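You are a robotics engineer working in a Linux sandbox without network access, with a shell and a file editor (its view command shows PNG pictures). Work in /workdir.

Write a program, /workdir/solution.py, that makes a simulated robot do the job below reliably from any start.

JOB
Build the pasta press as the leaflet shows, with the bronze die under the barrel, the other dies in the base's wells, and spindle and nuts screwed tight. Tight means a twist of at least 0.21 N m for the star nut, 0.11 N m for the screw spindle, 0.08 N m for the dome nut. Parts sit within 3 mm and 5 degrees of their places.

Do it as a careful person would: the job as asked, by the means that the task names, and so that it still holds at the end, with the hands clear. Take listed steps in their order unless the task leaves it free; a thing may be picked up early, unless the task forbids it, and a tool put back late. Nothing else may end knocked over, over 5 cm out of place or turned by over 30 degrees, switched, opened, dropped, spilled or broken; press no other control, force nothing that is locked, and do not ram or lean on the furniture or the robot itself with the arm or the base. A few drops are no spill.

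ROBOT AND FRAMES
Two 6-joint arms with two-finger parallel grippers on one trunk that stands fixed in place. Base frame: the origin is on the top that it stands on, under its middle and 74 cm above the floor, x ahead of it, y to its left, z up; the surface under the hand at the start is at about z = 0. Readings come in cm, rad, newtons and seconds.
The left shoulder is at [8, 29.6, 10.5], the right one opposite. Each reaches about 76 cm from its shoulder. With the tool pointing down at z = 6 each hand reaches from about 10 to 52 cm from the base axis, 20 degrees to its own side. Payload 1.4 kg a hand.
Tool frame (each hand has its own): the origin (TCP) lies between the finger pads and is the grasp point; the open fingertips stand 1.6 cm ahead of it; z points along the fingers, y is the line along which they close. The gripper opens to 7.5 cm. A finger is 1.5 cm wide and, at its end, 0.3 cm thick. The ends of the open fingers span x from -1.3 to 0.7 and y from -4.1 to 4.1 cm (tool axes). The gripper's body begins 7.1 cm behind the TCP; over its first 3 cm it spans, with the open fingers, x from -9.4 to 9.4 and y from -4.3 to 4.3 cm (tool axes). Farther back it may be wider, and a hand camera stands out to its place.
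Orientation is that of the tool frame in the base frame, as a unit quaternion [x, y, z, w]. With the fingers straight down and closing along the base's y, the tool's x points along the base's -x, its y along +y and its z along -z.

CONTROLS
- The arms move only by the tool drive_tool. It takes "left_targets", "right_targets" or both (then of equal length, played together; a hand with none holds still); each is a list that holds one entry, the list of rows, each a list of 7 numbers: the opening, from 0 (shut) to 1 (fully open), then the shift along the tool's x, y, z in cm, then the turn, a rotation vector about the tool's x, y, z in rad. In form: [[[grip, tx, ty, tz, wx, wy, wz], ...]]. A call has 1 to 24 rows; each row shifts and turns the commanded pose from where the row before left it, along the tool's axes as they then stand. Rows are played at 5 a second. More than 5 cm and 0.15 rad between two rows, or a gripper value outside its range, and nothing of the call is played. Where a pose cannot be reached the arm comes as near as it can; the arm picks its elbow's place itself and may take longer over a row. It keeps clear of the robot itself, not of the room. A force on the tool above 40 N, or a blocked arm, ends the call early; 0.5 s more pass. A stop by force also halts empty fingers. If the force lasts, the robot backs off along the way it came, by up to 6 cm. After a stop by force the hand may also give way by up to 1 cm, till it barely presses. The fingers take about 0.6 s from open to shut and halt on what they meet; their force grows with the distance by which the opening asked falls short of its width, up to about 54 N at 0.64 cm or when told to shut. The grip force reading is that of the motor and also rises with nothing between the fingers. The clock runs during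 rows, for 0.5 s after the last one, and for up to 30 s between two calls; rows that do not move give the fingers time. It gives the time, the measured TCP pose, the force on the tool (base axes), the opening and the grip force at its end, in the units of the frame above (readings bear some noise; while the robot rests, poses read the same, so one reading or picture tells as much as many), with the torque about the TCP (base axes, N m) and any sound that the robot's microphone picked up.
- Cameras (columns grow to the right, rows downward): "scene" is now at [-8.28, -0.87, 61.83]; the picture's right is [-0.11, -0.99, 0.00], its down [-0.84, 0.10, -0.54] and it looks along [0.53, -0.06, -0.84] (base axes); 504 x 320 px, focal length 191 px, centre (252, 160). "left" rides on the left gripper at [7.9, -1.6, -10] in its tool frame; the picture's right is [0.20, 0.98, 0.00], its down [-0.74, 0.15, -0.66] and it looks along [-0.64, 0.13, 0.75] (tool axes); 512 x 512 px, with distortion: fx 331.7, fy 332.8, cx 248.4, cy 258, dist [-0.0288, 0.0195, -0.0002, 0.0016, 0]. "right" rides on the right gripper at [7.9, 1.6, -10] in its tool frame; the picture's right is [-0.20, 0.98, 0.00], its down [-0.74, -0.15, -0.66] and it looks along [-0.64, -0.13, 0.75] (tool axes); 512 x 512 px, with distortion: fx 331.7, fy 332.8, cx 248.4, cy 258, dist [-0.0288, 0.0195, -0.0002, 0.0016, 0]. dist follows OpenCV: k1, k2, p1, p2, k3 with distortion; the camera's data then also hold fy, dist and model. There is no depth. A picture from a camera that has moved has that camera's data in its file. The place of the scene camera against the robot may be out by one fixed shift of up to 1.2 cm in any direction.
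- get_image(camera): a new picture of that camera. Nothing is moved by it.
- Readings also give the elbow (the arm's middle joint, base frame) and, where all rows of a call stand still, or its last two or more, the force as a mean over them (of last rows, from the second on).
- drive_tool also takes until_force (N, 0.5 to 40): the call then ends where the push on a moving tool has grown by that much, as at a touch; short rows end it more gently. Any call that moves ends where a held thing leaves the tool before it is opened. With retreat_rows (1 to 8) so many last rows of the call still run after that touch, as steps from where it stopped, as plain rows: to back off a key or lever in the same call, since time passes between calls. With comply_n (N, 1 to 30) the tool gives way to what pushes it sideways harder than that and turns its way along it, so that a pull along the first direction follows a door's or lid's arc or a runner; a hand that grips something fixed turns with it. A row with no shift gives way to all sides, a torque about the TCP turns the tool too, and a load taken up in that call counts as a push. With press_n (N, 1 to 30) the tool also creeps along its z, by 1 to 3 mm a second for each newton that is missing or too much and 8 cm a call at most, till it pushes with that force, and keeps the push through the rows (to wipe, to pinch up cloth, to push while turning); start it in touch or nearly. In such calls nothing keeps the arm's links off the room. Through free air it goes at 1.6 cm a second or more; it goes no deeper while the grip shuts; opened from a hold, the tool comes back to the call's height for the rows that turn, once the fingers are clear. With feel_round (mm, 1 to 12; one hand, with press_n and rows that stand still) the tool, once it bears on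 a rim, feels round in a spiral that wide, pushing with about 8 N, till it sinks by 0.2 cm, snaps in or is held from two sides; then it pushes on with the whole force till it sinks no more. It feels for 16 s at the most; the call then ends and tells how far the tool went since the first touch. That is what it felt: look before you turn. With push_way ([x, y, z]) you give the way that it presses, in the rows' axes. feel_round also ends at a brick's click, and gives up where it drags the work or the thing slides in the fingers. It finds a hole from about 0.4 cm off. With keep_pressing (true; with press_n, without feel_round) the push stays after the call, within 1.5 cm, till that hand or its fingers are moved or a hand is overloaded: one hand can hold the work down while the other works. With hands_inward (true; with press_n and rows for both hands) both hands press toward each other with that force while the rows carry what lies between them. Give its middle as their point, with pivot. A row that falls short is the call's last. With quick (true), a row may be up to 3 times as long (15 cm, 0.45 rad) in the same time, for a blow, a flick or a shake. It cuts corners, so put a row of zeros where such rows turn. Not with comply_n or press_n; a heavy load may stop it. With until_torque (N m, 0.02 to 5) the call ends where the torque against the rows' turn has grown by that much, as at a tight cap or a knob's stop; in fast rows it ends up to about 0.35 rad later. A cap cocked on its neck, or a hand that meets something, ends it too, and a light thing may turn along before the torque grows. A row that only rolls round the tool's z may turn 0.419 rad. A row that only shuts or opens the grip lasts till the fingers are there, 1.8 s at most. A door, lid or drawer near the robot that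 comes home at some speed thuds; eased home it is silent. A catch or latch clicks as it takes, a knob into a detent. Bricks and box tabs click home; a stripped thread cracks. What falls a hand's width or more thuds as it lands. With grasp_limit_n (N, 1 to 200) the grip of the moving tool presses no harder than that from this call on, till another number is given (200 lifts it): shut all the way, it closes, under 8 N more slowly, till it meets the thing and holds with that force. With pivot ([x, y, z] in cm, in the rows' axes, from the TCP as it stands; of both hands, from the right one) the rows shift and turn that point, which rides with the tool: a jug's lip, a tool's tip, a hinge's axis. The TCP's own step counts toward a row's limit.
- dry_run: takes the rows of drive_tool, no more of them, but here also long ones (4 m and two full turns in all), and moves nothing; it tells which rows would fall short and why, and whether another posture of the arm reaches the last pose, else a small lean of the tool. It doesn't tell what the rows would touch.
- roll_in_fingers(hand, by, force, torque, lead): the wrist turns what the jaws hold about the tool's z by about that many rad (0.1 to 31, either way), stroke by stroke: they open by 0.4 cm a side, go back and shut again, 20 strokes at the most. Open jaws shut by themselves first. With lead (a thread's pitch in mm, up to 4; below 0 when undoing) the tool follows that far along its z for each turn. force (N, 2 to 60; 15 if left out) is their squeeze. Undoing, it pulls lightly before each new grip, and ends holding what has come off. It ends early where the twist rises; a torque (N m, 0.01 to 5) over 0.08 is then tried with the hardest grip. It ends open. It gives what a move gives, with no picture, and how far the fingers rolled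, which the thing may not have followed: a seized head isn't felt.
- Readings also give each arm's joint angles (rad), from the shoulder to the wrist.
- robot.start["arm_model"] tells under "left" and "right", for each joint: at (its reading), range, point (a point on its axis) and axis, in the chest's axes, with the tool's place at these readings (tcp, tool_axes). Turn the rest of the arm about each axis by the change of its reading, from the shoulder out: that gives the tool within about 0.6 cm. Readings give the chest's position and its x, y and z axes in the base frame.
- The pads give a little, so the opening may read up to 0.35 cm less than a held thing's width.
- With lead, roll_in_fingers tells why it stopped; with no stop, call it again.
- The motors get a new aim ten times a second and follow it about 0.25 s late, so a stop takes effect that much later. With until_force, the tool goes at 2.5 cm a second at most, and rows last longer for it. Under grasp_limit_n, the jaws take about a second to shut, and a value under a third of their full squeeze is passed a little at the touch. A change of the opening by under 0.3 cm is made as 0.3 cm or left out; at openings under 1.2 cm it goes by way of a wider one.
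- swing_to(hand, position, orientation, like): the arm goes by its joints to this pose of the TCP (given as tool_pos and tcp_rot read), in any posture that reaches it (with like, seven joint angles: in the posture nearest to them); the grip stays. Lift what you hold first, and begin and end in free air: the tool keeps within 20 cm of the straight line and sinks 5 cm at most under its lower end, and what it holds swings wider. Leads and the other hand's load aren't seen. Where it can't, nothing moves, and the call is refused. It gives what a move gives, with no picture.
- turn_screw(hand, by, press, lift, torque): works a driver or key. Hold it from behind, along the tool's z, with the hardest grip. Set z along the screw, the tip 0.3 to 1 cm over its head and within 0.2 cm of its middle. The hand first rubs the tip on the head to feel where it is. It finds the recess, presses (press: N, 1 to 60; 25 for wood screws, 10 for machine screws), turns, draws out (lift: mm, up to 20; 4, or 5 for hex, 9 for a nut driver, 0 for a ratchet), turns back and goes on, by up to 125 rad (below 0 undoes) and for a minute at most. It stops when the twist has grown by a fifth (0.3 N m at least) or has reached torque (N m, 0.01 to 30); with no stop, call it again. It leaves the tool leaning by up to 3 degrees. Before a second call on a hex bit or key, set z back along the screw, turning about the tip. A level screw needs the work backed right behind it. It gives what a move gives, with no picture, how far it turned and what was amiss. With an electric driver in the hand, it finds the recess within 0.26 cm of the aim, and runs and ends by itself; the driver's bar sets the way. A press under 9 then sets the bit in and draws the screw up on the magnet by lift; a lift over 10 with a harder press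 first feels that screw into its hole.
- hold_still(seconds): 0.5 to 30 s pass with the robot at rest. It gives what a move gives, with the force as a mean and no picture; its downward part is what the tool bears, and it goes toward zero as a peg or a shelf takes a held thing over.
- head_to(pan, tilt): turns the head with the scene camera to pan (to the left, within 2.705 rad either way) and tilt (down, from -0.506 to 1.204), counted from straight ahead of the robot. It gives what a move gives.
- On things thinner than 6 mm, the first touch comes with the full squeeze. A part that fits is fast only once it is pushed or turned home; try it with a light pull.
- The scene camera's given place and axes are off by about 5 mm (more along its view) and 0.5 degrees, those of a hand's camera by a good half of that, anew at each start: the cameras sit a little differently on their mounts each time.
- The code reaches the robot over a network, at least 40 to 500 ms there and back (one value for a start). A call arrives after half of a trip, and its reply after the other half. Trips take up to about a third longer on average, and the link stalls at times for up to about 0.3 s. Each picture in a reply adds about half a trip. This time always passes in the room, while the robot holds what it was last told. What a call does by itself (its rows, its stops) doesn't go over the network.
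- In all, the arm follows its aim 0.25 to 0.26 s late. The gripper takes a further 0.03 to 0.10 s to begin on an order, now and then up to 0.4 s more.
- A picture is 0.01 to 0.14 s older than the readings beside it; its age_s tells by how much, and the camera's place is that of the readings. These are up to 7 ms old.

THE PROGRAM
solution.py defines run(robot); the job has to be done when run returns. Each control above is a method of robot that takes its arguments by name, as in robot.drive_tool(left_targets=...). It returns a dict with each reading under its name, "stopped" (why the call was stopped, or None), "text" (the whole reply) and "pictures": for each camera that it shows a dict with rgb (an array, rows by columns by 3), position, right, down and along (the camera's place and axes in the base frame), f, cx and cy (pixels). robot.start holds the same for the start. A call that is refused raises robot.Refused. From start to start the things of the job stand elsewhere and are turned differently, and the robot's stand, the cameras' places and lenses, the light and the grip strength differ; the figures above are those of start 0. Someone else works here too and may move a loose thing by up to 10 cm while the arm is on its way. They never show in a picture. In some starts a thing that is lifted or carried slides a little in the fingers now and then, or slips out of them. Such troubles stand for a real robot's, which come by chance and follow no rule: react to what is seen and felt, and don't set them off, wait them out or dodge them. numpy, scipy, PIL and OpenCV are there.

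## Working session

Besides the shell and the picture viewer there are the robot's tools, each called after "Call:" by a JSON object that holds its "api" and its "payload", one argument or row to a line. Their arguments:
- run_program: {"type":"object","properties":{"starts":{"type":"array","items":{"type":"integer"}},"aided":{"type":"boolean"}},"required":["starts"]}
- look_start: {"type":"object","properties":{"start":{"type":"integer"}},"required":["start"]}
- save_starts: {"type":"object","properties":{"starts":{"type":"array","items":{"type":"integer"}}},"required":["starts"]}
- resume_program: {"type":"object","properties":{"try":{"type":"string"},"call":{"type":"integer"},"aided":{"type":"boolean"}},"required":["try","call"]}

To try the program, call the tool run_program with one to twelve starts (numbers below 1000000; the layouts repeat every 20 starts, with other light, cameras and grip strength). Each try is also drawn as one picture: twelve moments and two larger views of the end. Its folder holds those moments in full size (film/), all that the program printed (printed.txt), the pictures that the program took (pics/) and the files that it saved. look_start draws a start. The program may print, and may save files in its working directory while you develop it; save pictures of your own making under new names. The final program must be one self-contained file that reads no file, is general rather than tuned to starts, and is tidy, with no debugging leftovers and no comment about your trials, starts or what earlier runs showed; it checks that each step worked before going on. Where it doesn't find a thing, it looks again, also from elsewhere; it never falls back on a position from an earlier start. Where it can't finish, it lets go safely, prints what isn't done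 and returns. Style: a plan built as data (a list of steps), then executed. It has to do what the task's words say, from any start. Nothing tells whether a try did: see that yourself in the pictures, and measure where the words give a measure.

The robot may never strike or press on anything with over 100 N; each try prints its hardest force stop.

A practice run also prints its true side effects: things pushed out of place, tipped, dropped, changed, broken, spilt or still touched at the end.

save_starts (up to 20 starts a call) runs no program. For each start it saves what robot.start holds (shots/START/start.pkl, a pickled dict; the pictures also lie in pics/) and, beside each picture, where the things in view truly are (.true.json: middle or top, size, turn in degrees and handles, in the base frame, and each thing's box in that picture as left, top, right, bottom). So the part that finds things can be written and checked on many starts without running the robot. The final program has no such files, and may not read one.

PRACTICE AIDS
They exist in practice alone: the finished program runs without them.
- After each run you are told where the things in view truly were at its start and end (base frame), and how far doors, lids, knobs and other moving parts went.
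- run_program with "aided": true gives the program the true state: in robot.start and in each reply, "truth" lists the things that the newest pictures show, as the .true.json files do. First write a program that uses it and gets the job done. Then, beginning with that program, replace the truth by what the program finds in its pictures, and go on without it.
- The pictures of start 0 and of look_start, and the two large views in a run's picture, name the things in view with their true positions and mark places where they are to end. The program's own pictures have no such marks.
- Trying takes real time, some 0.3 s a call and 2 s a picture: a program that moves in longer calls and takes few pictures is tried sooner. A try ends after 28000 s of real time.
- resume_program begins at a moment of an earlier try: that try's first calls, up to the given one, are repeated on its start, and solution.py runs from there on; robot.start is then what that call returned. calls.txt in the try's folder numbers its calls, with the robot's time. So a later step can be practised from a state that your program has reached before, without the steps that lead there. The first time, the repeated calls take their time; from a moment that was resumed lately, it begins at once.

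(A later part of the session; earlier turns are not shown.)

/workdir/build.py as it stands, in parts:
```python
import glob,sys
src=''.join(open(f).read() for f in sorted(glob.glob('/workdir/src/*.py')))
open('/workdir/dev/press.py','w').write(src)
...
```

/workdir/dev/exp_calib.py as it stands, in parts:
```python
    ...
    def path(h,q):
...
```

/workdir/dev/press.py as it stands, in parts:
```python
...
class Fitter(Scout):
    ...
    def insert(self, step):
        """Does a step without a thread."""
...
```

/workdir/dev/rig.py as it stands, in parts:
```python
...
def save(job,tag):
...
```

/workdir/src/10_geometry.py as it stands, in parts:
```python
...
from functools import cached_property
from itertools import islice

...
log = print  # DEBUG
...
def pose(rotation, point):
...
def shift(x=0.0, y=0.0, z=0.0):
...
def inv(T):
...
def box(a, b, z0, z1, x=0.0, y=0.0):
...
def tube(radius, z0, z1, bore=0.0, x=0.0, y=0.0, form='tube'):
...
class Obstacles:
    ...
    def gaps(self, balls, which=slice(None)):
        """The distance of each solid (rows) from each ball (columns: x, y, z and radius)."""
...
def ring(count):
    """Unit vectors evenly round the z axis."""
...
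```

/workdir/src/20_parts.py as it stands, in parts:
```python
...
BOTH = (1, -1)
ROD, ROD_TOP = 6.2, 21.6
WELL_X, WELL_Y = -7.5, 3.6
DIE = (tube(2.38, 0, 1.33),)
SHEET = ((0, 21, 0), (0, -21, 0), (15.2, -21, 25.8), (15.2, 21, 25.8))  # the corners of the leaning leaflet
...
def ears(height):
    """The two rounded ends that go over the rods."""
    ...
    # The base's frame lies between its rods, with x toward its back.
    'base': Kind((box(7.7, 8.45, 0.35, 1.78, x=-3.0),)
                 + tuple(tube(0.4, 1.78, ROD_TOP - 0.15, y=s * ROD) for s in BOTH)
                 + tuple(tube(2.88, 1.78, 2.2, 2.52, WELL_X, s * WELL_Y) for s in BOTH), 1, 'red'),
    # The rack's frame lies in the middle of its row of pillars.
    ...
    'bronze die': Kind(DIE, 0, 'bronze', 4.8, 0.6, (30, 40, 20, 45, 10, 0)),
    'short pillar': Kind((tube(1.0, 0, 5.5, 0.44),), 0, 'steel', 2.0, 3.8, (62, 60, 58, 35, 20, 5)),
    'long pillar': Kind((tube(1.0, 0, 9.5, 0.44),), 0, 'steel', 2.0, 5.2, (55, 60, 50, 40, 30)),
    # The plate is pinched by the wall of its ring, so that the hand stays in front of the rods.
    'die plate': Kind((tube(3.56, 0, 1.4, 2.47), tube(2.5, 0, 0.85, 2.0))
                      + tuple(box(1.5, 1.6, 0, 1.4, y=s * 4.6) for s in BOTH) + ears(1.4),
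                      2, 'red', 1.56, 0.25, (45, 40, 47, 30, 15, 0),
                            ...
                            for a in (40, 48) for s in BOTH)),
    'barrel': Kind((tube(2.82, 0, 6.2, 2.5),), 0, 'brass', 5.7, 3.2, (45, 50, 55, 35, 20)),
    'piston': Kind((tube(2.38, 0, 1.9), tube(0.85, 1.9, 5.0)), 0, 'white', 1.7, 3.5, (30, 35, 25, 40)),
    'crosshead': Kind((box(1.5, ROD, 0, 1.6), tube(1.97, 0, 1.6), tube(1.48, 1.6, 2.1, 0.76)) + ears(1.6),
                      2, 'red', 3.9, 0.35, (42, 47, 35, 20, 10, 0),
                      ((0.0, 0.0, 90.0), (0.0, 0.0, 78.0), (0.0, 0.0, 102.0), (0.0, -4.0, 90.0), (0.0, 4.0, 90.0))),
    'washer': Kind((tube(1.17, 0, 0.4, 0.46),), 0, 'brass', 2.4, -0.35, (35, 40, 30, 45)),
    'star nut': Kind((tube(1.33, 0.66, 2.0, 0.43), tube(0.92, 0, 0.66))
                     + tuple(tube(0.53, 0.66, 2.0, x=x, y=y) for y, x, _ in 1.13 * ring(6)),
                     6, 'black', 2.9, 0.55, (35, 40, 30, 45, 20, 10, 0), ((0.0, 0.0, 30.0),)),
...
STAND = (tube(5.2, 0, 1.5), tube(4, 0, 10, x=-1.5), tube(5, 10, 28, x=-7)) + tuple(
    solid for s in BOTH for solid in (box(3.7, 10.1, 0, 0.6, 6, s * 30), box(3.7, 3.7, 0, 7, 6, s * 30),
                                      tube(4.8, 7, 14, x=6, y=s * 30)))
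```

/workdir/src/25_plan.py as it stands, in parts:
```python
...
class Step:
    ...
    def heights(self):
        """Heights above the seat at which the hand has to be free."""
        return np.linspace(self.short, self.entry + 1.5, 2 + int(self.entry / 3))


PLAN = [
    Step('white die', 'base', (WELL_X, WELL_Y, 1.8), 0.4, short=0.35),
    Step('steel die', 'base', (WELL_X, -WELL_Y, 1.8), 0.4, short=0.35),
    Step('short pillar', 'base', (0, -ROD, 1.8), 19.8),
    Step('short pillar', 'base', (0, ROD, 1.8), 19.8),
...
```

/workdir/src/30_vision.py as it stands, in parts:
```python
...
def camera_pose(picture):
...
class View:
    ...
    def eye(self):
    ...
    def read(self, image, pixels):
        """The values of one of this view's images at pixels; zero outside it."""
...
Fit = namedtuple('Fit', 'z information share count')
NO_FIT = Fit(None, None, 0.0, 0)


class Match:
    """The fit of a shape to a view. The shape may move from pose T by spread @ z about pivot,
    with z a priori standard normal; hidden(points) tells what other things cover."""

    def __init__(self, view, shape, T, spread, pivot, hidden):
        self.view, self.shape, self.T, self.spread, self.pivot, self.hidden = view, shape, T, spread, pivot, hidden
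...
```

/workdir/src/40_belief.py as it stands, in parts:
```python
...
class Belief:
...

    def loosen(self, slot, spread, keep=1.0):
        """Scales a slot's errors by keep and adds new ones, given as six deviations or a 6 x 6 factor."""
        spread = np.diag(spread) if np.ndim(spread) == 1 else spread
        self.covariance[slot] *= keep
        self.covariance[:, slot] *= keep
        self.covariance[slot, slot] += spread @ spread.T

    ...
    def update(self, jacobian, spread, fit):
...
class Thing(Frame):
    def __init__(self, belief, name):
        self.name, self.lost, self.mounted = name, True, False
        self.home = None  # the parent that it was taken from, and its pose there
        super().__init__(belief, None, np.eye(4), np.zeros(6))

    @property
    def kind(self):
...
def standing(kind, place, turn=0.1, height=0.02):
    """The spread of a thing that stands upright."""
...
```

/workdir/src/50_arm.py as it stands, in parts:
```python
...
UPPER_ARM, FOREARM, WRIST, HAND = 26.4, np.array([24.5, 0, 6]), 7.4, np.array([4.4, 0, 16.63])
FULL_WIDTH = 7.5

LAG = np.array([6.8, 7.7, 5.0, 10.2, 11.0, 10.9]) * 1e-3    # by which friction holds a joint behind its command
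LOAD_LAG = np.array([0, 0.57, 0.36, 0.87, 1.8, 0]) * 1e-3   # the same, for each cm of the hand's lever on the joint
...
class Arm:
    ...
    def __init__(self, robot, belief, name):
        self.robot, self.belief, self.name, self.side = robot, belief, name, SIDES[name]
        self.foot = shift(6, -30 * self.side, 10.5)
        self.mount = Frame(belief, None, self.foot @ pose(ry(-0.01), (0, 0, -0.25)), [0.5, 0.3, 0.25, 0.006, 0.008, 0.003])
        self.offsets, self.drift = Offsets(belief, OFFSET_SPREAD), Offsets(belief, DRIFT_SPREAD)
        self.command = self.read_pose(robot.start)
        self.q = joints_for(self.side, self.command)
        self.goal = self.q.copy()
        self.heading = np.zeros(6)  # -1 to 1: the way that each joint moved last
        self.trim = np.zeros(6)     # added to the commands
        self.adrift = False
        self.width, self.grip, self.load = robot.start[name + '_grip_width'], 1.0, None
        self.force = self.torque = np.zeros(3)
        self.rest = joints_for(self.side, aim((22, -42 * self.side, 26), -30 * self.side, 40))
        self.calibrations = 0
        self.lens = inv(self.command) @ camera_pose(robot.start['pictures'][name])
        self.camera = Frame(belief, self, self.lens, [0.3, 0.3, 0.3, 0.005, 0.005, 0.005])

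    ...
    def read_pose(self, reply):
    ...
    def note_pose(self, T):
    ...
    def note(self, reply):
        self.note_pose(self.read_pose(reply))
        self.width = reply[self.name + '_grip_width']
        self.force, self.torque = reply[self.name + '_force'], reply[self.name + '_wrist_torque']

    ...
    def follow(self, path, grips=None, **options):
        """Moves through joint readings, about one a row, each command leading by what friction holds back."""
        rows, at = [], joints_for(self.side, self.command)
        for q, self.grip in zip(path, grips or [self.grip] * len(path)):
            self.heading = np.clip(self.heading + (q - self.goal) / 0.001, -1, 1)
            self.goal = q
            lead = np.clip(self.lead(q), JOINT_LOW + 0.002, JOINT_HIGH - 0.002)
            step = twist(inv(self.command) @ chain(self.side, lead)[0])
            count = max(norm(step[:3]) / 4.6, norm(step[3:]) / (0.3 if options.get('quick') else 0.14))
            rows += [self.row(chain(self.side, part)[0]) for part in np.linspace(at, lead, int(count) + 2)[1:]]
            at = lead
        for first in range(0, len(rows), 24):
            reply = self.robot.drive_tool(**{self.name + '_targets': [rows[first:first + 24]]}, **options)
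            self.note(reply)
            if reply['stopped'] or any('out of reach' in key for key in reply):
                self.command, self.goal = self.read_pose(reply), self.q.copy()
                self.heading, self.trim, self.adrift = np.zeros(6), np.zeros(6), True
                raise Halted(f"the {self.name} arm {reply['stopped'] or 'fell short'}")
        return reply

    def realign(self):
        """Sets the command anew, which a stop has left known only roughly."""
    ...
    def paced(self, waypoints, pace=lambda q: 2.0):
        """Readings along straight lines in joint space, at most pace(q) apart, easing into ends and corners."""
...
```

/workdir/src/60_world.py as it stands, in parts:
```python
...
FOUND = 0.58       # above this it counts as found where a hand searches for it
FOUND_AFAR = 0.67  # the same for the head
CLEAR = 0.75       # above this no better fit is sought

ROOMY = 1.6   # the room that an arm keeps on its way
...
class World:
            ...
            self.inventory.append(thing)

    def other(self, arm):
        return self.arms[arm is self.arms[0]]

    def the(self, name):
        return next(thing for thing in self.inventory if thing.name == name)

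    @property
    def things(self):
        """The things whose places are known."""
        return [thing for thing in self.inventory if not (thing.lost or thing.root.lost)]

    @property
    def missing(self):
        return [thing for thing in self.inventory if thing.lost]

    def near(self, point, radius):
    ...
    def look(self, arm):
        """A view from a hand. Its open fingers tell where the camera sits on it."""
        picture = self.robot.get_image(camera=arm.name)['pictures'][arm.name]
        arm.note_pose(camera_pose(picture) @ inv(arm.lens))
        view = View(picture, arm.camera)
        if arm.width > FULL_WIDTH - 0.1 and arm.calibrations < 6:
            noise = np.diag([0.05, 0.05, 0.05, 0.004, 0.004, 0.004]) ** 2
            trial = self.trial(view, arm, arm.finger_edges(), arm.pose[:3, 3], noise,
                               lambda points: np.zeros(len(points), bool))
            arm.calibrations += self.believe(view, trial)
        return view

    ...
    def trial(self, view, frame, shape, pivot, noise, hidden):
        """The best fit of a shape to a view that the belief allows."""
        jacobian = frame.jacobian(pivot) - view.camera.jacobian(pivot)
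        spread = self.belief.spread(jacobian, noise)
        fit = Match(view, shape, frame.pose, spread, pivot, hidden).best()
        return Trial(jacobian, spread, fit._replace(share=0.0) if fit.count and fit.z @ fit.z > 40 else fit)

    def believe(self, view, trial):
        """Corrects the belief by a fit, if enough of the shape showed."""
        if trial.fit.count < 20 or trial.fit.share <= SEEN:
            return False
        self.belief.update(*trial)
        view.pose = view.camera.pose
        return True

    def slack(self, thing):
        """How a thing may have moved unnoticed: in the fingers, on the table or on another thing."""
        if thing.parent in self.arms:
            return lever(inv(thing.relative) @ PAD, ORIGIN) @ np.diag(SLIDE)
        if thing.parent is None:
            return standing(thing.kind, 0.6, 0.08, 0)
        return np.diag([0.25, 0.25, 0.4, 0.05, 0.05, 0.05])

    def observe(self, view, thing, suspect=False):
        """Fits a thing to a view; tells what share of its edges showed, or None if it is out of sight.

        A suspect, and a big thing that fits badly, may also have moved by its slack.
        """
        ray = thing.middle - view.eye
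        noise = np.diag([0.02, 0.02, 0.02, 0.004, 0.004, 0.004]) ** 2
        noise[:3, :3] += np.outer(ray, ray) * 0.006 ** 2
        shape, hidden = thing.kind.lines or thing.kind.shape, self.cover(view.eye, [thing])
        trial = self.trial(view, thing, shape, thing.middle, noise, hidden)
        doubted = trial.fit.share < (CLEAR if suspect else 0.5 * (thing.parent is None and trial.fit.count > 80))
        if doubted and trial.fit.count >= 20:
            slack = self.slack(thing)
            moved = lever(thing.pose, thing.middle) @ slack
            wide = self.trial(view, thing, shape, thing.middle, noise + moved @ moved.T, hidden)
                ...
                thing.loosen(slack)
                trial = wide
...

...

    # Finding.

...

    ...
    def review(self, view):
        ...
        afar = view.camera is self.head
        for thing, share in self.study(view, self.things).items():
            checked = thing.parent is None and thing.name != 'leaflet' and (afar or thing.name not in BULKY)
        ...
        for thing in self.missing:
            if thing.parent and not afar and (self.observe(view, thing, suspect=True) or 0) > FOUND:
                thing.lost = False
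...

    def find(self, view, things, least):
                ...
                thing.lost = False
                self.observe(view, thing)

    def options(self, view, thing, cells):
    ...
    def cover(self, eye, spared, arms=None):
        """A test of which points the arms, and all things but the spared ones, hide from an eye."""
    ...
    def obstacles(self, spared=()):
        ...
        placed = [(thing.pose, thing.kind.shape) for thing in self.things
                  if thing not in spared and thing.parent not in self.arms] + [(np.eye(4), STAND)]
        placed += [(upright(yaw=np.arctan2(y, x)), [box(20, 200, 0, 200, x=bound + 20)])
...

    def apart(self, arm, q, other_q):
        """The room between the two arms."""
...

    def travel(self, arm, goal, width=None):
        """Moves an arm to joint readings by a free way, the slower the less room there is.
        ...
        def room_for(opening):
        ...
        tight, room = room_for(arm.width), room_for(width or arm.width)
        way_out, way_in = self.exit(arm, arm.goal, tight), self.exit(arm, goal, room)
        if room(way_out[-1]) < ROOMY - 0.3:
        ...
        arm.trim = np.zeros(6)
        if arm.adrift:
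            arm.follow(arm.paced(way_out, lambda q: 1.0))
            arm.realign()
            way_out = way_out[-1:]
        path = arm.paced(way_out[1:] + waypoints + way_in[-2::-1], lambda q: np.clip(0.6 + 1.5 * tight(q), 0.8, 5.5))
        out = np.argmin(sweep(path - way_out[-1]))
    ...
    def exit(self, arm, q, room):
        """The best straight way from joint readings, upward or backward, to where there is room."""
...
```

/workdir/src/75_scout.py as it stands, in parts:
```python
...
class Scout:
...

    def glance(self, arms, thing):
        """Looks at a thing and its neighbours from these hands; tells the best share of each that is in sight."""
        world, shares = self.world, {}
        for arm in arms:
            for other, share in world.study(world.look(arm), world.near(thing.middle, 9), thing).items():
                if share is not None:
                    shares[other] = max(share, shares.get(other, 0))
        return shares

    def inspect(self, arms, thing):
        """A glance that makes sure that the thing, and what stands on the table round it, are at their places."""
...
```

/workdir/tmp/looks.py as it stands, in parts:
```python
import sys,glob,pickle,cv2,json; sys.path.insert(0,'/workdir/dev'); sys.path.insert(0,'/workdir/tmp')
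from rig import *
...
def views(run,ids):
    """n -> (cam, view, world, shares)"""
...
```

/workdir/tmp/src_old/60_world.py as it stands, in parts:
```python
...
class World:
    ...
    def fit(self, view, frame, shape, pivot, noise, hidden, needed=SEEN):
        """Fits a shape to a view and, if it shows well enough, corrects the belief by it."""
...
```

```bash
cd /workdir && cp -r src src_v27 && python3 - <<'E'
import re
def sub(f,*pairs):
    p='/workdir/src/'+f; s=open(p).read()
    for a,b in zip(pairs[::2],pairs[1::2]):
        assert s.count(a)==1,(f,a,s.count(a)); s=s.replace(a,b)
    open(p,'w').write(s)
open('/workdir/tmp/ed.py','w').write('''def sub(f,*pairs):
    p='/workdir/src/'+f; s=open(p).read()
    for a,b in zip(pairs[::2],pairs[1::2]):
        assert s.count(a)==1,(f,a,s.count(a)); s=s.replace(a,b)
    open(p,'w').write(s)
def cut(f,a,b,new):
    p='/workdir/src/'+f; s=open(p).read(); assert s.count(a)==1,(f,a,s.count(a)); i=s.index(a); j=s.index(b,i) if b else len(s)
    open(p,'w').write(s[:i]+new+s[j:])
''')
import sys; sys.path.insert(0,'/workdir/tmp'); from ed import *
sub('20_parts.py',
 "WELL_X, WELL_Y = -7.5, 3.6\nDIE = (tube(2.38, 0, 1.33),)","WELL_X, WELL_Y = -7.4, 3.6\nDIE = (tube(2.39, 0, 1.23), tube(2.25, 0.5, 1.38))",
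 "box(7.7, 8.45, 0.35, 1.78, x=-3.0)","box(7.62, 8.35, 0.35, 1.78, x=-3.0)",
 "tube(0.4, 1.78, ROD_TOP - 0.15, y=s * ROD)","tube(0.39, 1.78, 21.4, y=s * ROD)",
 "ROD, ROD_TOP = 6.2, 21.6\n","ROD = 6.2\n",
 "tube(2.88, 1.78, 2.2, 2.52,","tube(2.86, 1.78, 2.2, 2.48,",
 "tube(1.0, 0, 5.5, 0.44)","tube(1.0, 0, 5.5, 0.46)","tube(1.0, 0, 9.5, 0.44)","tube(1.0, 0, 9.5, 0.46)",
 "tube(3.56, 0, 1.4, 2.47), tube(2.5, 0, 0.85, 2.0)","tube(3.56, 0, 1.38, 2.45), tube(2.5, 0, 0.85, 1.98)",
 "box(1.5, 1.6, 0, 1.4, y=s * 4.6) for s in BOTH) + ears(1.4)","box(1.5, 1.6, 0, 1.38, y=s * 4.6) for s in BOTH) + ears(1.38)",
 "tube(2.82, 0, 6.2, 2.5)","tube(2.85, 0, 6.2, 2.53)",
 "tube(2.38, 0, 1.9), tube(0.85, 1.9, 5.0)","tube(2.41, 0, 1.9), tube(0.9, 1.9, 4.97)",
 "tube(1.97, 0, 1.6), tube(1.48, 1.6, 2.1, 0.76)","tube(2.0, 0, 1.6), tube(1.48, 1.6, 2.1, 0.79)",
 "tube(1.17, 0, 0.4, 0.46)","tube(1.15, 0, 0.4, 0.46)",
 "tube(1.33, 0.66, 2.0, 0.43), tube(0.92, 0, 0.66)","tube(1.33, 0.69, 2.0, 0.43), tube(0.89, 0, 0.69)",
 "tube(0.53, 0.66, 2.0, x=x, y=y) for y, x, _ in 1.13 * ring(6)","tube(0.56, 0.69, 2.0, x=x, y=y) for y, x, _ in 1.16 * ring(6)",
 "                                      tube(4.8, 7, 14, x=6, y=s * 30)))\n","                                      tube(4.8, 7, 14, x=6, y=s * 30)))\nKEEP_OUT = tuple(tube(6.5, 0, 17, x=6, y=s * 30) for s in BOTH)  # where the robot lets no hand go\n")
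sub('25_plan.py',"""        return np.linspace(self.short, self.entry + 1.5, 2 + int(self.entry / 3))
""","""        return np.linspace(self.short, self.entry + 1.5, 2 + int(self.entry / 3))

    @property
    def shallow(self):
        \"\"\"Whether the part is let go before its height could tell that it is in.\"\"\"
        return not self.pitch and self.entry - self.short < 0.5
""")
sub('40_belief.py',"""    def loosen(self, slot, spread, keep=1.0):""","""    def save(self):
        return self.covariance.copy(), [dict(vars(owner)) for owner in self.owners]

    def restore(self, saved):
        self.covariance = saved[0].copy()
        for owner, state in zip(self.owners, saved[1]):
            vars(owner).update(state)

    def loosen(self, slot, spread, keep=1.0):""",
"""        self.home = None  # the parent that it was taken from, and its pose there
""","""        self.home = None    # the parent that it was taken from, and its pose there
        self.thread = None  # how far it still has to be screwed down, once its thread has taken
""")
sub('50_arm.py',"FULL_WIDTH = 7.5\n","FULL_WIDTH = 7.5\nLENS = np.array([7.88, 1.63, -10.0])  # the place of the right hand's camera; the left hand mirrors it\n",
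"""        self.command = self.read_pose(robot.start)
""","""        self.command = self.reading = self.read_pose(robot.start)
""",
"""        self.calibrations = 0
        self.lens = inv(self.command) @ camera_pose(robot.start['pictures'][name])
""","""        self.calibrations, self.pairs, self.lens = 0, [], None
        self.note_camera(robot.start['pictures'][name])
""",
"""        self.note_pose(self.read_pose(reply))
        self.width""","""        self.reading = self.read_pose(reply)
        self.note_pose(self.reading)
        self.width""",
"""    @property
    def error(self):""","""    def note_camera(self, picture):
        \"\"\"Takes the tool's pose from a picture of this hand, less what all pictures differ from the readings by.\"\"\"
        self.pairs.append((self.reading, camera_pose(picture)))
        turn = Rotation.from_matrix([(inv(tool) @ camera)[:3, :3] for tool, camera in self.pairs]).mean()
        self.lens = pose(turn.as_matrix(), LENS * [1, self.side, 1])
        bias = np.median([(tool @ self.lens - camera)[:3, 3] for tool, camera in self.pairs], 0)
        self.note_pose(shift(*bias) @ camera_pose(picture) @ inv(self.lens))

    @property
    def error(self):""",
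"self.command, self.goal = self.read_pose(reply), self.q.copy()","self.command, self.goal = self.reading, self.q.copy()")
sub('10_geometry.py',"from itertools import islice","from itertools import islice, permutations")
sub('60_world.py',"        arm.note_pose(camera_pose(picture) @ inv(arm.lens))\n","        arm.note_camera(picture)\n",
"""CLEAR = 0.75       # above this no better fit is sought
""","""MOVED = 0.65       # above this it may be believed to have moved a little
CLEAR = 0.75       # above this no better fit is sought
""",
"""        jacobian = frame.jacobian(pivot) - view.camera.jacobian(pivot)
""","""        view.pose = view.camera.pose
        jacobian = frame.jacobian(pivot) - view.camera.jacobian(pivot)
""",
"""            return standing(thing.kind, 0.6, 0.08, 0)
""","""            return standing(thing.kind, 0.6, 0.08, 0)
        if thing.thread is not None:
            return standing(thing.kind, 0.01, 0.3, 0.3)
""",
"for thing, share in self.study(view, self.things).items():","for thing, share in self.study([view], self.things).items():",
"(self.observe(view, thing, suspect=True) or 0) > FOUND","(self.examine([view], thing, suspect=True) or 0) > FOUND",
"                self.observe(view, thing)\n","                self.observe([view], thing)\n",
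"+ [(np.eye(4), STAND)]","+ [(np.eye(4), STAND + KEEP_OUT)]")
cut('60_world.py',"    def observe(self, view, thing, suspect=False):","    # Finding.",'''    def observe(self, views, thing):
        """Fits a thing to some views, one by one. Returns the fits."""
        fits = []
        for view in views:
            ray = thing.middle - view.eye
            noise = np.diag([0.02, 0.02, 0.02, 0.004, 0.004, 0.004]) ** 2
            noise[:3, :3] += np.outer(ray, ray) * 0.006 ** 2
            trial = self.trial(view, thing, thing.kind.lines or thing.kind.shape, thing.middle, noise,
                               self.cover(view.eye, [thing]))
            self.believe(view, trial)
            fits.append(trial.fit)
        return fits

    def examine(self, views, thing, suspect=False):
        """Observes a thing; tells the best share of its edges that showed, or None if it is out of sight.

        A suspect, or a big thing that fits badly, has moved by its slack if that fits clearly better.
        """
        before = self.belief.save()
        fits = self.observe(views, thing)
        share, count = pooled(fits)
        if count >= 20 and share < (CLEAR if suspect else 0.5 * (thing.parent is None and count > 80)):
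            best, needed = self.belief.save(), max(share + 0.1, MOVED)
            for order in permutations(views):
                self.belief.restore(before)
                thing.loosen(self.slack(thing))
                wide = self.observe(order, thing)
                log('   slack', thing.name, share, count, *pooled(wide), pooled(wide)[0] > needed)  # DEBUG
                if pooled(wide)[0] > needed and pooled(wide)[1] > max(0.7 * count, 30):
                    best, needed, fits = self.belief.save(), pooled(wide)[0], wide
            self.belief.restore(best)
            for view in views:
                view.pose = view.camera.pose
        least = 12 if views[0].camera is self.head else 20
        return max((fit.share for fit in fits if fit.count >= least), default=None)

    def study(self, views, things, suspect=None):
        """Examines things, the biggest first and the suspect last; tells the shares by thing."""
        things = sorted(things, key=lambda thing: (thing is suspect, thing.name == 'leaflet', -thing.kind.radius))
        return {thing: self.examine(views, thing, thing is suspect) for thing in things}

''')
sub('30_vision.py',"""NO_FIT = Fit(None, None, 0.0, 0)
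""","""NO_FIT = Fit(None, None, 0.0, 0)


def pooled(fits):
    \"\"\"The share and the number of the edge points in several fits.\"\"\"
    count = sum(fit.count for fit in fits)
    return sum(fit.share * fit.count for fit in fits) / max(count, 1), count
""")
cut('60_world.py',"    def travel(self, arm, goal, width=None):","        way_out, way_in",'''    def room_for(self, arm, width):
        """A measure of the room that an arm has, by its joint readings, with its fingers this wide."""
        obstacles, other = self.obstacles(), self.other(arm).body(self.other(arm).q, FULL_WIDTH)

        def room(q):
            body = arm.body(q, width)
            return min(body.gaps(obstacles).min(), body.apart(other), body.elbow_room)
        return room

    def back_off(self, arm):
        """Takes a hand out of close quarters."""
        arm.trim = np.zeros(6)
        arm.follow(arm.paced(self.exit(arm, arm.goal, self.room_for(arm, arm.width)), lambda q: 1.2))
        if arm.adrift:
            arm.realign()

    def travel(self, arm, goal, width=None):
        """Moves an arm to joint readings by a free way, the slower the less room there is.

        Once the hand is out in the open, its fingers go to width.
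        """
        if arm.adrift:
            self.back_off(arm)
        tight, room = self.room_for(arm, arm.width), self.room_for(arm, width or arm.width)
''')
sub('60_world.py',"""        if arm.adrift:
            arm.follow(arm.paced(way_out, lambda q: 1.0))
            arm.realign()
            way_out = way_out[-1:]
""","")
cut('75_scout.py',"    def glance(self, arms, thing):","    def inspect(",'''    def glance(self, arms, thing):
        """Looks at a thing and its neighbours from these hands; tells the share of each that is in sight."""
        world = self.world
        shares = world.study([world.look(arm) for arm in arms], world.near(thing.middle, 9), thing)
        return {other: share for other, share in shares.items() if share is not None}

''')
E
grep -n "ROD_TOP" src/*.py; sed -n '/def travel/,/def exit/p' src/60_world.py
```

```text
    def travel(self, arm, goal, width=None):
        """Moves an arm to joint readings by a free way, the slower the less room there is.

        Once the hand is out in the open, its fingers go to width.
        """
        if arm.adrift:
            self.back_off(arm)
        tight, room = self.room_for(arm, arm.width), self.room_for(arm, width or arm.width)
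        way_out, way_in = self.exit(arm, arm.goal, tight), self.exit(arm, goal, room)
        if room(way_out[-1]) < ROOMY - 0.3:
            way_out += self.exit(arm, way_out[-1], room)
        waypoints = self.route(arm, way_out[-1], way_in[-1], room)
        arm.trim = np.zeros(6)
        path = arm.paced(way_out[1:] + waypoints + way_in[-2::-1], lambda q: np.clip(0.6 + 1.5 * tight(q), 0.8, 5.5))
        out = np.argmin(sweep(path - way_out[-1]))
        arm.follow(path, [arm.grip] * out + [width / FULL_WIDTH if width else arm.grip] * (len(path) - out))
        miss = twist(inv(arm.chain(goal)[0]) @ arm.pose)  # DEBUG
        log('   travel', arm.name, miss)  # DEBUG

    def exit(self, arm, q, room):
```

```bash
cd /workdir && for r in 142 146 153; do echo == $r; awk '/STEP 5/,/STEP 7/' runs/027_start$r/log.txt | grep -v "approach\|travel\|option\|sight\|look" | cut -c1-140; done; echo; awk '/STEP 0/,/STEP 4/' runs/027_start153/log.txt | grep -v "approach\|travel\|option\|sight\|look" | cut -c1-140
```

```text
== 142
 508 1139.0 STEP 5 bronze die
 508 1139.0 grasp right 5.20 20.00 False
 516 1156.8 gripped 4.69 off [-1.4 0.8 -0.2 mm 0.1 -0.1 -0.1 deg]
 525 1184.7    slack bronze die 0.64 0.79
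 530 1194.2 miss [2.1 0.2 -1.5 mm -0.6 1.4 -0.2 deg] sd [0.3 0.3 0.2 mm 0.3 0.3 1.0 deg]
 534 1201.2 miss [0.4 0.7 -0.7 mm -0.1 0.1 0.1 deg] sd [0.3 0.2 0.2 mm 0.3 0.2 1.0 deg]
 535 1204.9 in 0.36
 537 1204.9 seen [0.0 0.4 2.5 mm 1.5 -1.9 -0.1 deg]
 538 1208.1 down [-0.5 -0.4 -0.6 mm 0.2 -0.2 0.3 deg]
 541 1209.5    slack bronze die 0.69 0.85
 541 1209.5 check [0.12 0.15 0.07]
 541 1209.5 TRUE bronze die [0.1  0.11 8.2 ] tilt 0 wanted [0.07 0.02 8.23]
 541 1209.5 SAVED 6 real 2107 cpu 178
 541 1209.5 STEP 6 barrel
 541 1209.5 grasp left 1.06 55.00 False
 552 1241.8 gripped 5.63 off [1.1 -1.5 0.2 mm 0.1 -0.2 -0.0 deg]
 564 1270.5 miss [1.9 2.5 -3.4 mm 0.8 0.4 0.1 deg] sd [0.3 0.2 0.2 mm 0.2 0.3 0.8 deg]
 569 1280.0 miss [0.8 1.7 -2.9 mm 0.6 0.1 0.0 deg] sd [0.3 0.2 0.2 mm 0.2 0.2 0.8 deg]
 573 1286.7 miss [0.8 -1.1 0.1 mm 0.1 0.3 -0.1 deg] sd [0.2 0.2 0.2 mm 0.2 0.2 0.8 deg]
 574 1290.4 in 0.19
 576 1290.4 seen [2.0 -0.6 1.8 mm -0.3 -0.1 0.4 deg]
 579 1298.5 down [1.3 -0.1 1.4 mm -0.2 -0.6 0.3 deg]
 582 1299.9 check [0.22 0.07 0.01]
 582 1299.9 TRUE barrel [0.2  0.01 8.7 ] tilt 0 wanted [0.  0.  8.7]
 582 1299.9 SAVED 7 real 2345 cpu 185
 582 1299.9 STEP 7 piston
== 146
 260  612.6 STEP 5 bronze die
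 260  612.6 grasp left 5.21 20.00 False
 272  647.7 gripped 4.67 off [2.9 -0.4 0.9 mm -0.2 0.2 -0.1 deg]
 283  674.3 miss [-0.4 -0.7 -0.2 mm -0.3 0.1 -0.0 deg] sd [0.3 0.3 0.2 mm 0.3 0.2 0.9 deg]
 284  678.2 in 0.40
 285  683.5 wiggled 0.43
 287  683.5    slack bronze die 0.66 0.75
 287  683.5 seen [-0.4 -0.7 1.6 mm -1.1 -0.9 -0.2 deg]
 287  683.5 down [-0.4 -0.7 -1.4 mm -1.1 -0.9 -0.2 deg]
 290  686.8    slack bronze die 0.64 0.99
 290  686.8 check [ 0.18 -0.36  0.14]
 290  686.8 TROUBLE the bronze die does not sit right
 290  686.8 SAVED 5 real 1204 cpu 115
 294  705.3 TROUBLE no hand can bring the bronze die to its place
 294  705.3 SAVED 5 real 1220 cpu 117
 295  705.3 TROUBLE no hand can bring the bronze die to its place
 295  705.3 SAVED 5 real 1222 cpu 118
 296  705.3 TROUBLE no hand can bring the bronze die to its place
 296  705.3 SAVED 5 real 1225 cpu 119
== 153
 270  613.6 STEP 5 bronze die
 270  613.6 grasp left 5.13 20.00 False
 281  644.5 gripped 4.68 off [-0.9 -0.0 -0.2 mm -0.1 -0.1 -0.2 deg]
 288  664.0    slack bronze die 0.65 0.80
 293  673.9 miss [1.1 0.4 -4.4 mm 0.9 0.1 0.4 deg] sd [0.3 0.3 0.2 mm 0.3 0.3 1.0 deg]
 296  678.3    slack bronze die 0.67 0.78
 296  678.3 miss [0.7 0.5 0.6 mm -1.1 -1.7 0.1 deg] sd [0.4 0.4 0.3 mm 0.5 0.6 1.2 deg]
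 298  682.6    slack bronze die 0.72 0.79
 299  682.6    slack bronze die 0.59 0.85
 299  682.6 miss [0.5 -0.8 0.1 mm 0.4 2.6 -0.2 deg] sd [0.4 0.4 0.3 mm 0.5 0.6 1.4 deg]
 300  686.5 in 0.32
 302  686.5 seen [0.3 0.1 2.1 mm 0.8 1.7 -0.3 deg]
 303  689.8 down [0.1 -0.1 -1.3 mm -0.2 0.0 -0.2 deg]
 306  691.2 check [0.04 0.03 0.01]
 306  691.2 TRUE bronze die [0.   0.05 8.2 ] tilt 0 wanted [0.03 0.03 8.25]
 306  691.2 SAVED 6 real 1133 cpu 113
 306  691.2 STEP 6 barrel
 306  691.2 grasp left 1.05 55.00 False
 317  722.4 gripped 5.64 off [0.4 -0.5 -0.1 mm -0.1 0.1 -0.2 deg]
 329  754.0 miss [-1.5 1.9 -3.3 mm 0.6 0.7 -0.1 deg] sd [0.3 0.2 0.2 mm 0.2 0.3 0.9 deg]
 334  763.6 miss [-0.3 1.7 -3.3 mm 0.8 0.3 -0.4 deg] sd [0.3 0.2 0.2 mm 0.2 0.2 0.9 deg]
 339  773.2 miss [1.2 0.3 -1.1 mm 0.2 -0.1 -0.1 deg] sd [0.3 0.2 0.2 mm 0.2 0.2 0.8 deg]
 340  777.1 in 0.16
 342  777.1 seen [1.1 -0.2 1.5 mm 0.1 -0.3 -0.1 deg]
 343  780.1 down [0.8 -0.9 0.6 mm -0.2 -0.3 0.1 deg]
 346  781.5 check [0.14 0.04 0.  ]
 346  781.5 TRUE barrel [ 0.2  -0.06  8.7 ] tilt 0 wanted [0.  0.  8.7]
 346  781.5 SAVED 7 real 1312 cpu 120
 346  781.5 STEP 7 piston

  23  114.6 STEP 0 white die
  23  114.6 grasp right 1.26 30.00 False
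  30  129.6 gripped 4.64 off [-1.1 -0.2 0.1 mm 0.2 -0.2 0.2 deg]
  39  150.5 miss [2.3 1.0 -0.0 mm 0.5 -0.1 -0.4 deg] sd [0.4 0.4 0.3 mm 0.3 0.3 0.9 deg]
  44  160.3 miss [1.1 1.2 0.4 mm 0.4 -0.0 0.3 deg] sd [0.4 0.4 0.3 mm 0.2 0.2 0.9 deg]
  47  164.6 miss [1.6 1.3 0.5 mm 0.3 -0.1 -0.1 deg] sd [0.3 0.3 0.3 mm 0.2 0.2 0.9 deg]
  48  168.1 in 0.12
  50  168.1 seen [1.4 1.0 0.2 mm 2.2 -2.1 -0.3 deg]
  54  179.3 down [-0.3 0.1 -2.2 mm 0.0 0.1 0.1 deg]
  57  180.8 check [0.11 0.   0.02]
  57  180.8 TRUE white die [-7.34  3.58  1.8 ] tilt 0 wanted [-7.5  3.6  1.8]
  57  180.8 SAVED 1 real 300 cpu 66
  57  180.8 STEP 1 steel die
  57  180.8 grasp left 1.26 30.00 False
  65  200.2 gripped 4.68 off [0.5 0.4 1.8 mm -0.0 -0.1 0.2 deg]
  78  239.9 miss [-1.7 0.4 -1.6 mm 0.0 0.3 -0.2 deg] sd [0.4 0.3 0.3 mm 0.3 0.2 0.9 deg]
  82  247.0 miss [-0.5 0.1 -0.5 mm 0.0 0.4 0.2 deg] sd [0.3 0.3 0.2 mm 0.2 0.2 0.9 deg]
  83  250.6 in 0.31
  85  250.6 seen [1.9 -0.3 2.2 mm -1.0 -3.1 0.4 deg]
  86  253.8 lifted 0.87
  92  260.8 miss [0.1 0.3 0.5 mm 0.0 -0.1 -0.2 deg] sd [0.3 0.3 0.2 mm 0.2 0.2 0.9 deg]
  93  264.3 in 0.31
  95  264.3    slack steel die 0.75 0.84
  95  264.3 seen [1.4 -0.4 1.9 mm 0.5 0.3 -0.2 deg]
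  96  267.6 lifted 0.70
 101  272.0 miss [-1.1 0.7 0.2 mm -0.1 0.1 -0.1 deg] sd [0.3 0.3 0.2 mm 0.2 0.2 1.1 deg]
 104  276.3 miss [0.1 0.3 -0.1 mm -0.0 0.1 0.1 deg] sd [0.3 0.3 0.2 mm 0.2 0.2 1.1 deg]
 105  279.7 in 0.30
 107  279.7 seen [1.9 0.2 2.4 mm -0.2 0.1 0.1 deg]
 108  282.9 lifted 0.71
 114  290.0 miss [-0.8 -0.1 -0.2 mm -0.1 0.1 -0.0 deg] sd [0.3 0.3 0.2 mm 0.2 0.2 1.2 deg]
 115  293.5 in 0.31
 117  293.5    slack steel die 0.64 0.79
 117  293.5 seen [0.3 -0.4 1.9 mm 0.2 0.7 0.1 deg]
 118  296.6 lifted 0.58
 123  301.0 miss [0.5 1.2 0.0 mm -0.1 0.1 0.2 deg] sd [0.3 0.3 0.2 mm 0.2 0.2 1.3 deg]
 126  305.4 miss [0.3 0.7 -0.9 mm 0.1 0.0 0.2 deg] sd [0.3 0.2 0.2 mm 0.2 0.2 1.3 deg]
 127  308.8 in 0.31
 129  308.8 seen [1.7 -0.6 2.1 mm -0.9 -3.2 0.3 deg]
 130  311.7 lifted 0.72
 135  315.9 miss [-0.8 0.6 -0.9 mm -0.1 0.1 -0.2 deg] sd [0.3 0.3 0.2 mm 0.2 0.2 1.3 deg]
 136  319.1 in 0.32
 138  319.1    slack steel die 0.70 0.83
 138  319.1 seen [1.6 0.2 1.3 mm -0.1 -0.6 -0.2 deg]
 140  324.6 down [0.6 -0.4 -1.6 mm 0.0 -0.4 -0.2 deg]
 143  326.0 check [0.02 0.03 0.03]
 143  326.0 TRUE steel die [-7.56 -3.62  1.8 ] tilt 0 wanted [-7.5 -3.6  1.8]
 143  326.0 SAVED 2 real 573 cpu 87
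 143  326.0 STEP 2 short pillar
 143  326.0 grasp left 0.46 62.00 False
 151  345.8 gripped 1.84 off [-0.5 -0.3 0.8 mm 0.1 -0.2 0.3 deg]
 161  369.2 miss [0.6 -0.6 0.2 mm -0.1 0.1 0.0 deg] sd [0.4 0.5 0.4 mm 0.3 0.4 0.9 deg]
 162  373.0 in -0.00
 164  373.0 seen [0.5 0.2 -0.3 mm -0.3 -0.2 0.1 deg]
 167  386.4 down [-0.0 0.3 0.4 mm 0.1 -0.5 0.3 deg]
 170  388.7 check [0.07 0.02 0.01]
 170  388.7 TRUE short pillar [-0.01 -6.25  1.8 ] tilt 0 wanted [ 0.  -6.2  1.8]
 170  388.7 SAVED 3 real 669 cpu 92
 170  388.7 STEP 3 short pillar
 170  388.7 grasp left 0.72 20.00 True
 178  411.2 gripped 1.88 off [-0.4 -0.4 -0.4 mm 0.0 -0.1 -0.1 deg]
 186  427.0 grasp right 0.45 62.00 False
 195  449.8 gripped 1.88 off [-0.5 1.0 0.2 mm -0.2 -0.0 0.2 deg]
 206  473.6 miss [0.0 2.4 0.3 mm -0.4 -0.1 -0.1 deg] sd [0.5 0.4 0.5 mm 0.3 0.5 0.9 deg]
 209  477.6 miss [-0.4 1.8 -0.2 mm -0.0 -0.1 0.0 deg] sd [0.5 0.4 0.5 mm 0.3 0.4 0.9 deg]
 212  481.5 miss [-1.6 2.1 -0.3 mm 0.1 0.2 -0.0 deg] sd [0.4 0.4 0.5 mm 0.3 0.4 0.9 deg]
 213  485.1 in -0.02
 215  485.1 seen [-0.9 1.1 -0.7 mm -0.1 0.2 -0.0 deg]
 218  498.3 down [-0.2 -2.0 1.3 mm 0.2 0.5 -0.1 deg]
 221  500.6    slack short pillar 0.59 0.73
 221  500.6 check [ 0.47 -0.04  0.08]
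 221  500.6 TROUBLE the short pillar does not sit right
 221  500.6 SAVED 3 real 830 cpu 99
 226  520.2 grasp left 0.46 62.00 False
 234  537.9 gripped 1.84 off [-0.4 -0.9 0.3 mm -0.0 -0.2 -0.4 deg]
 235  539.3 down [-0.3 1.1 -0.1 mm 0.7 0.1 0.3 deg]
 237  541.4 check [ 0.05 -0.01  0.  ]
 237  541.4 TRUE short pillar [0.01 6.15 1.8 ] tilt 0 wanted [0.  6.2 1.8]
 237  541.4 SAVED 4 real 872 cpu 102
 237  541.4 STEP 4 die plate
```

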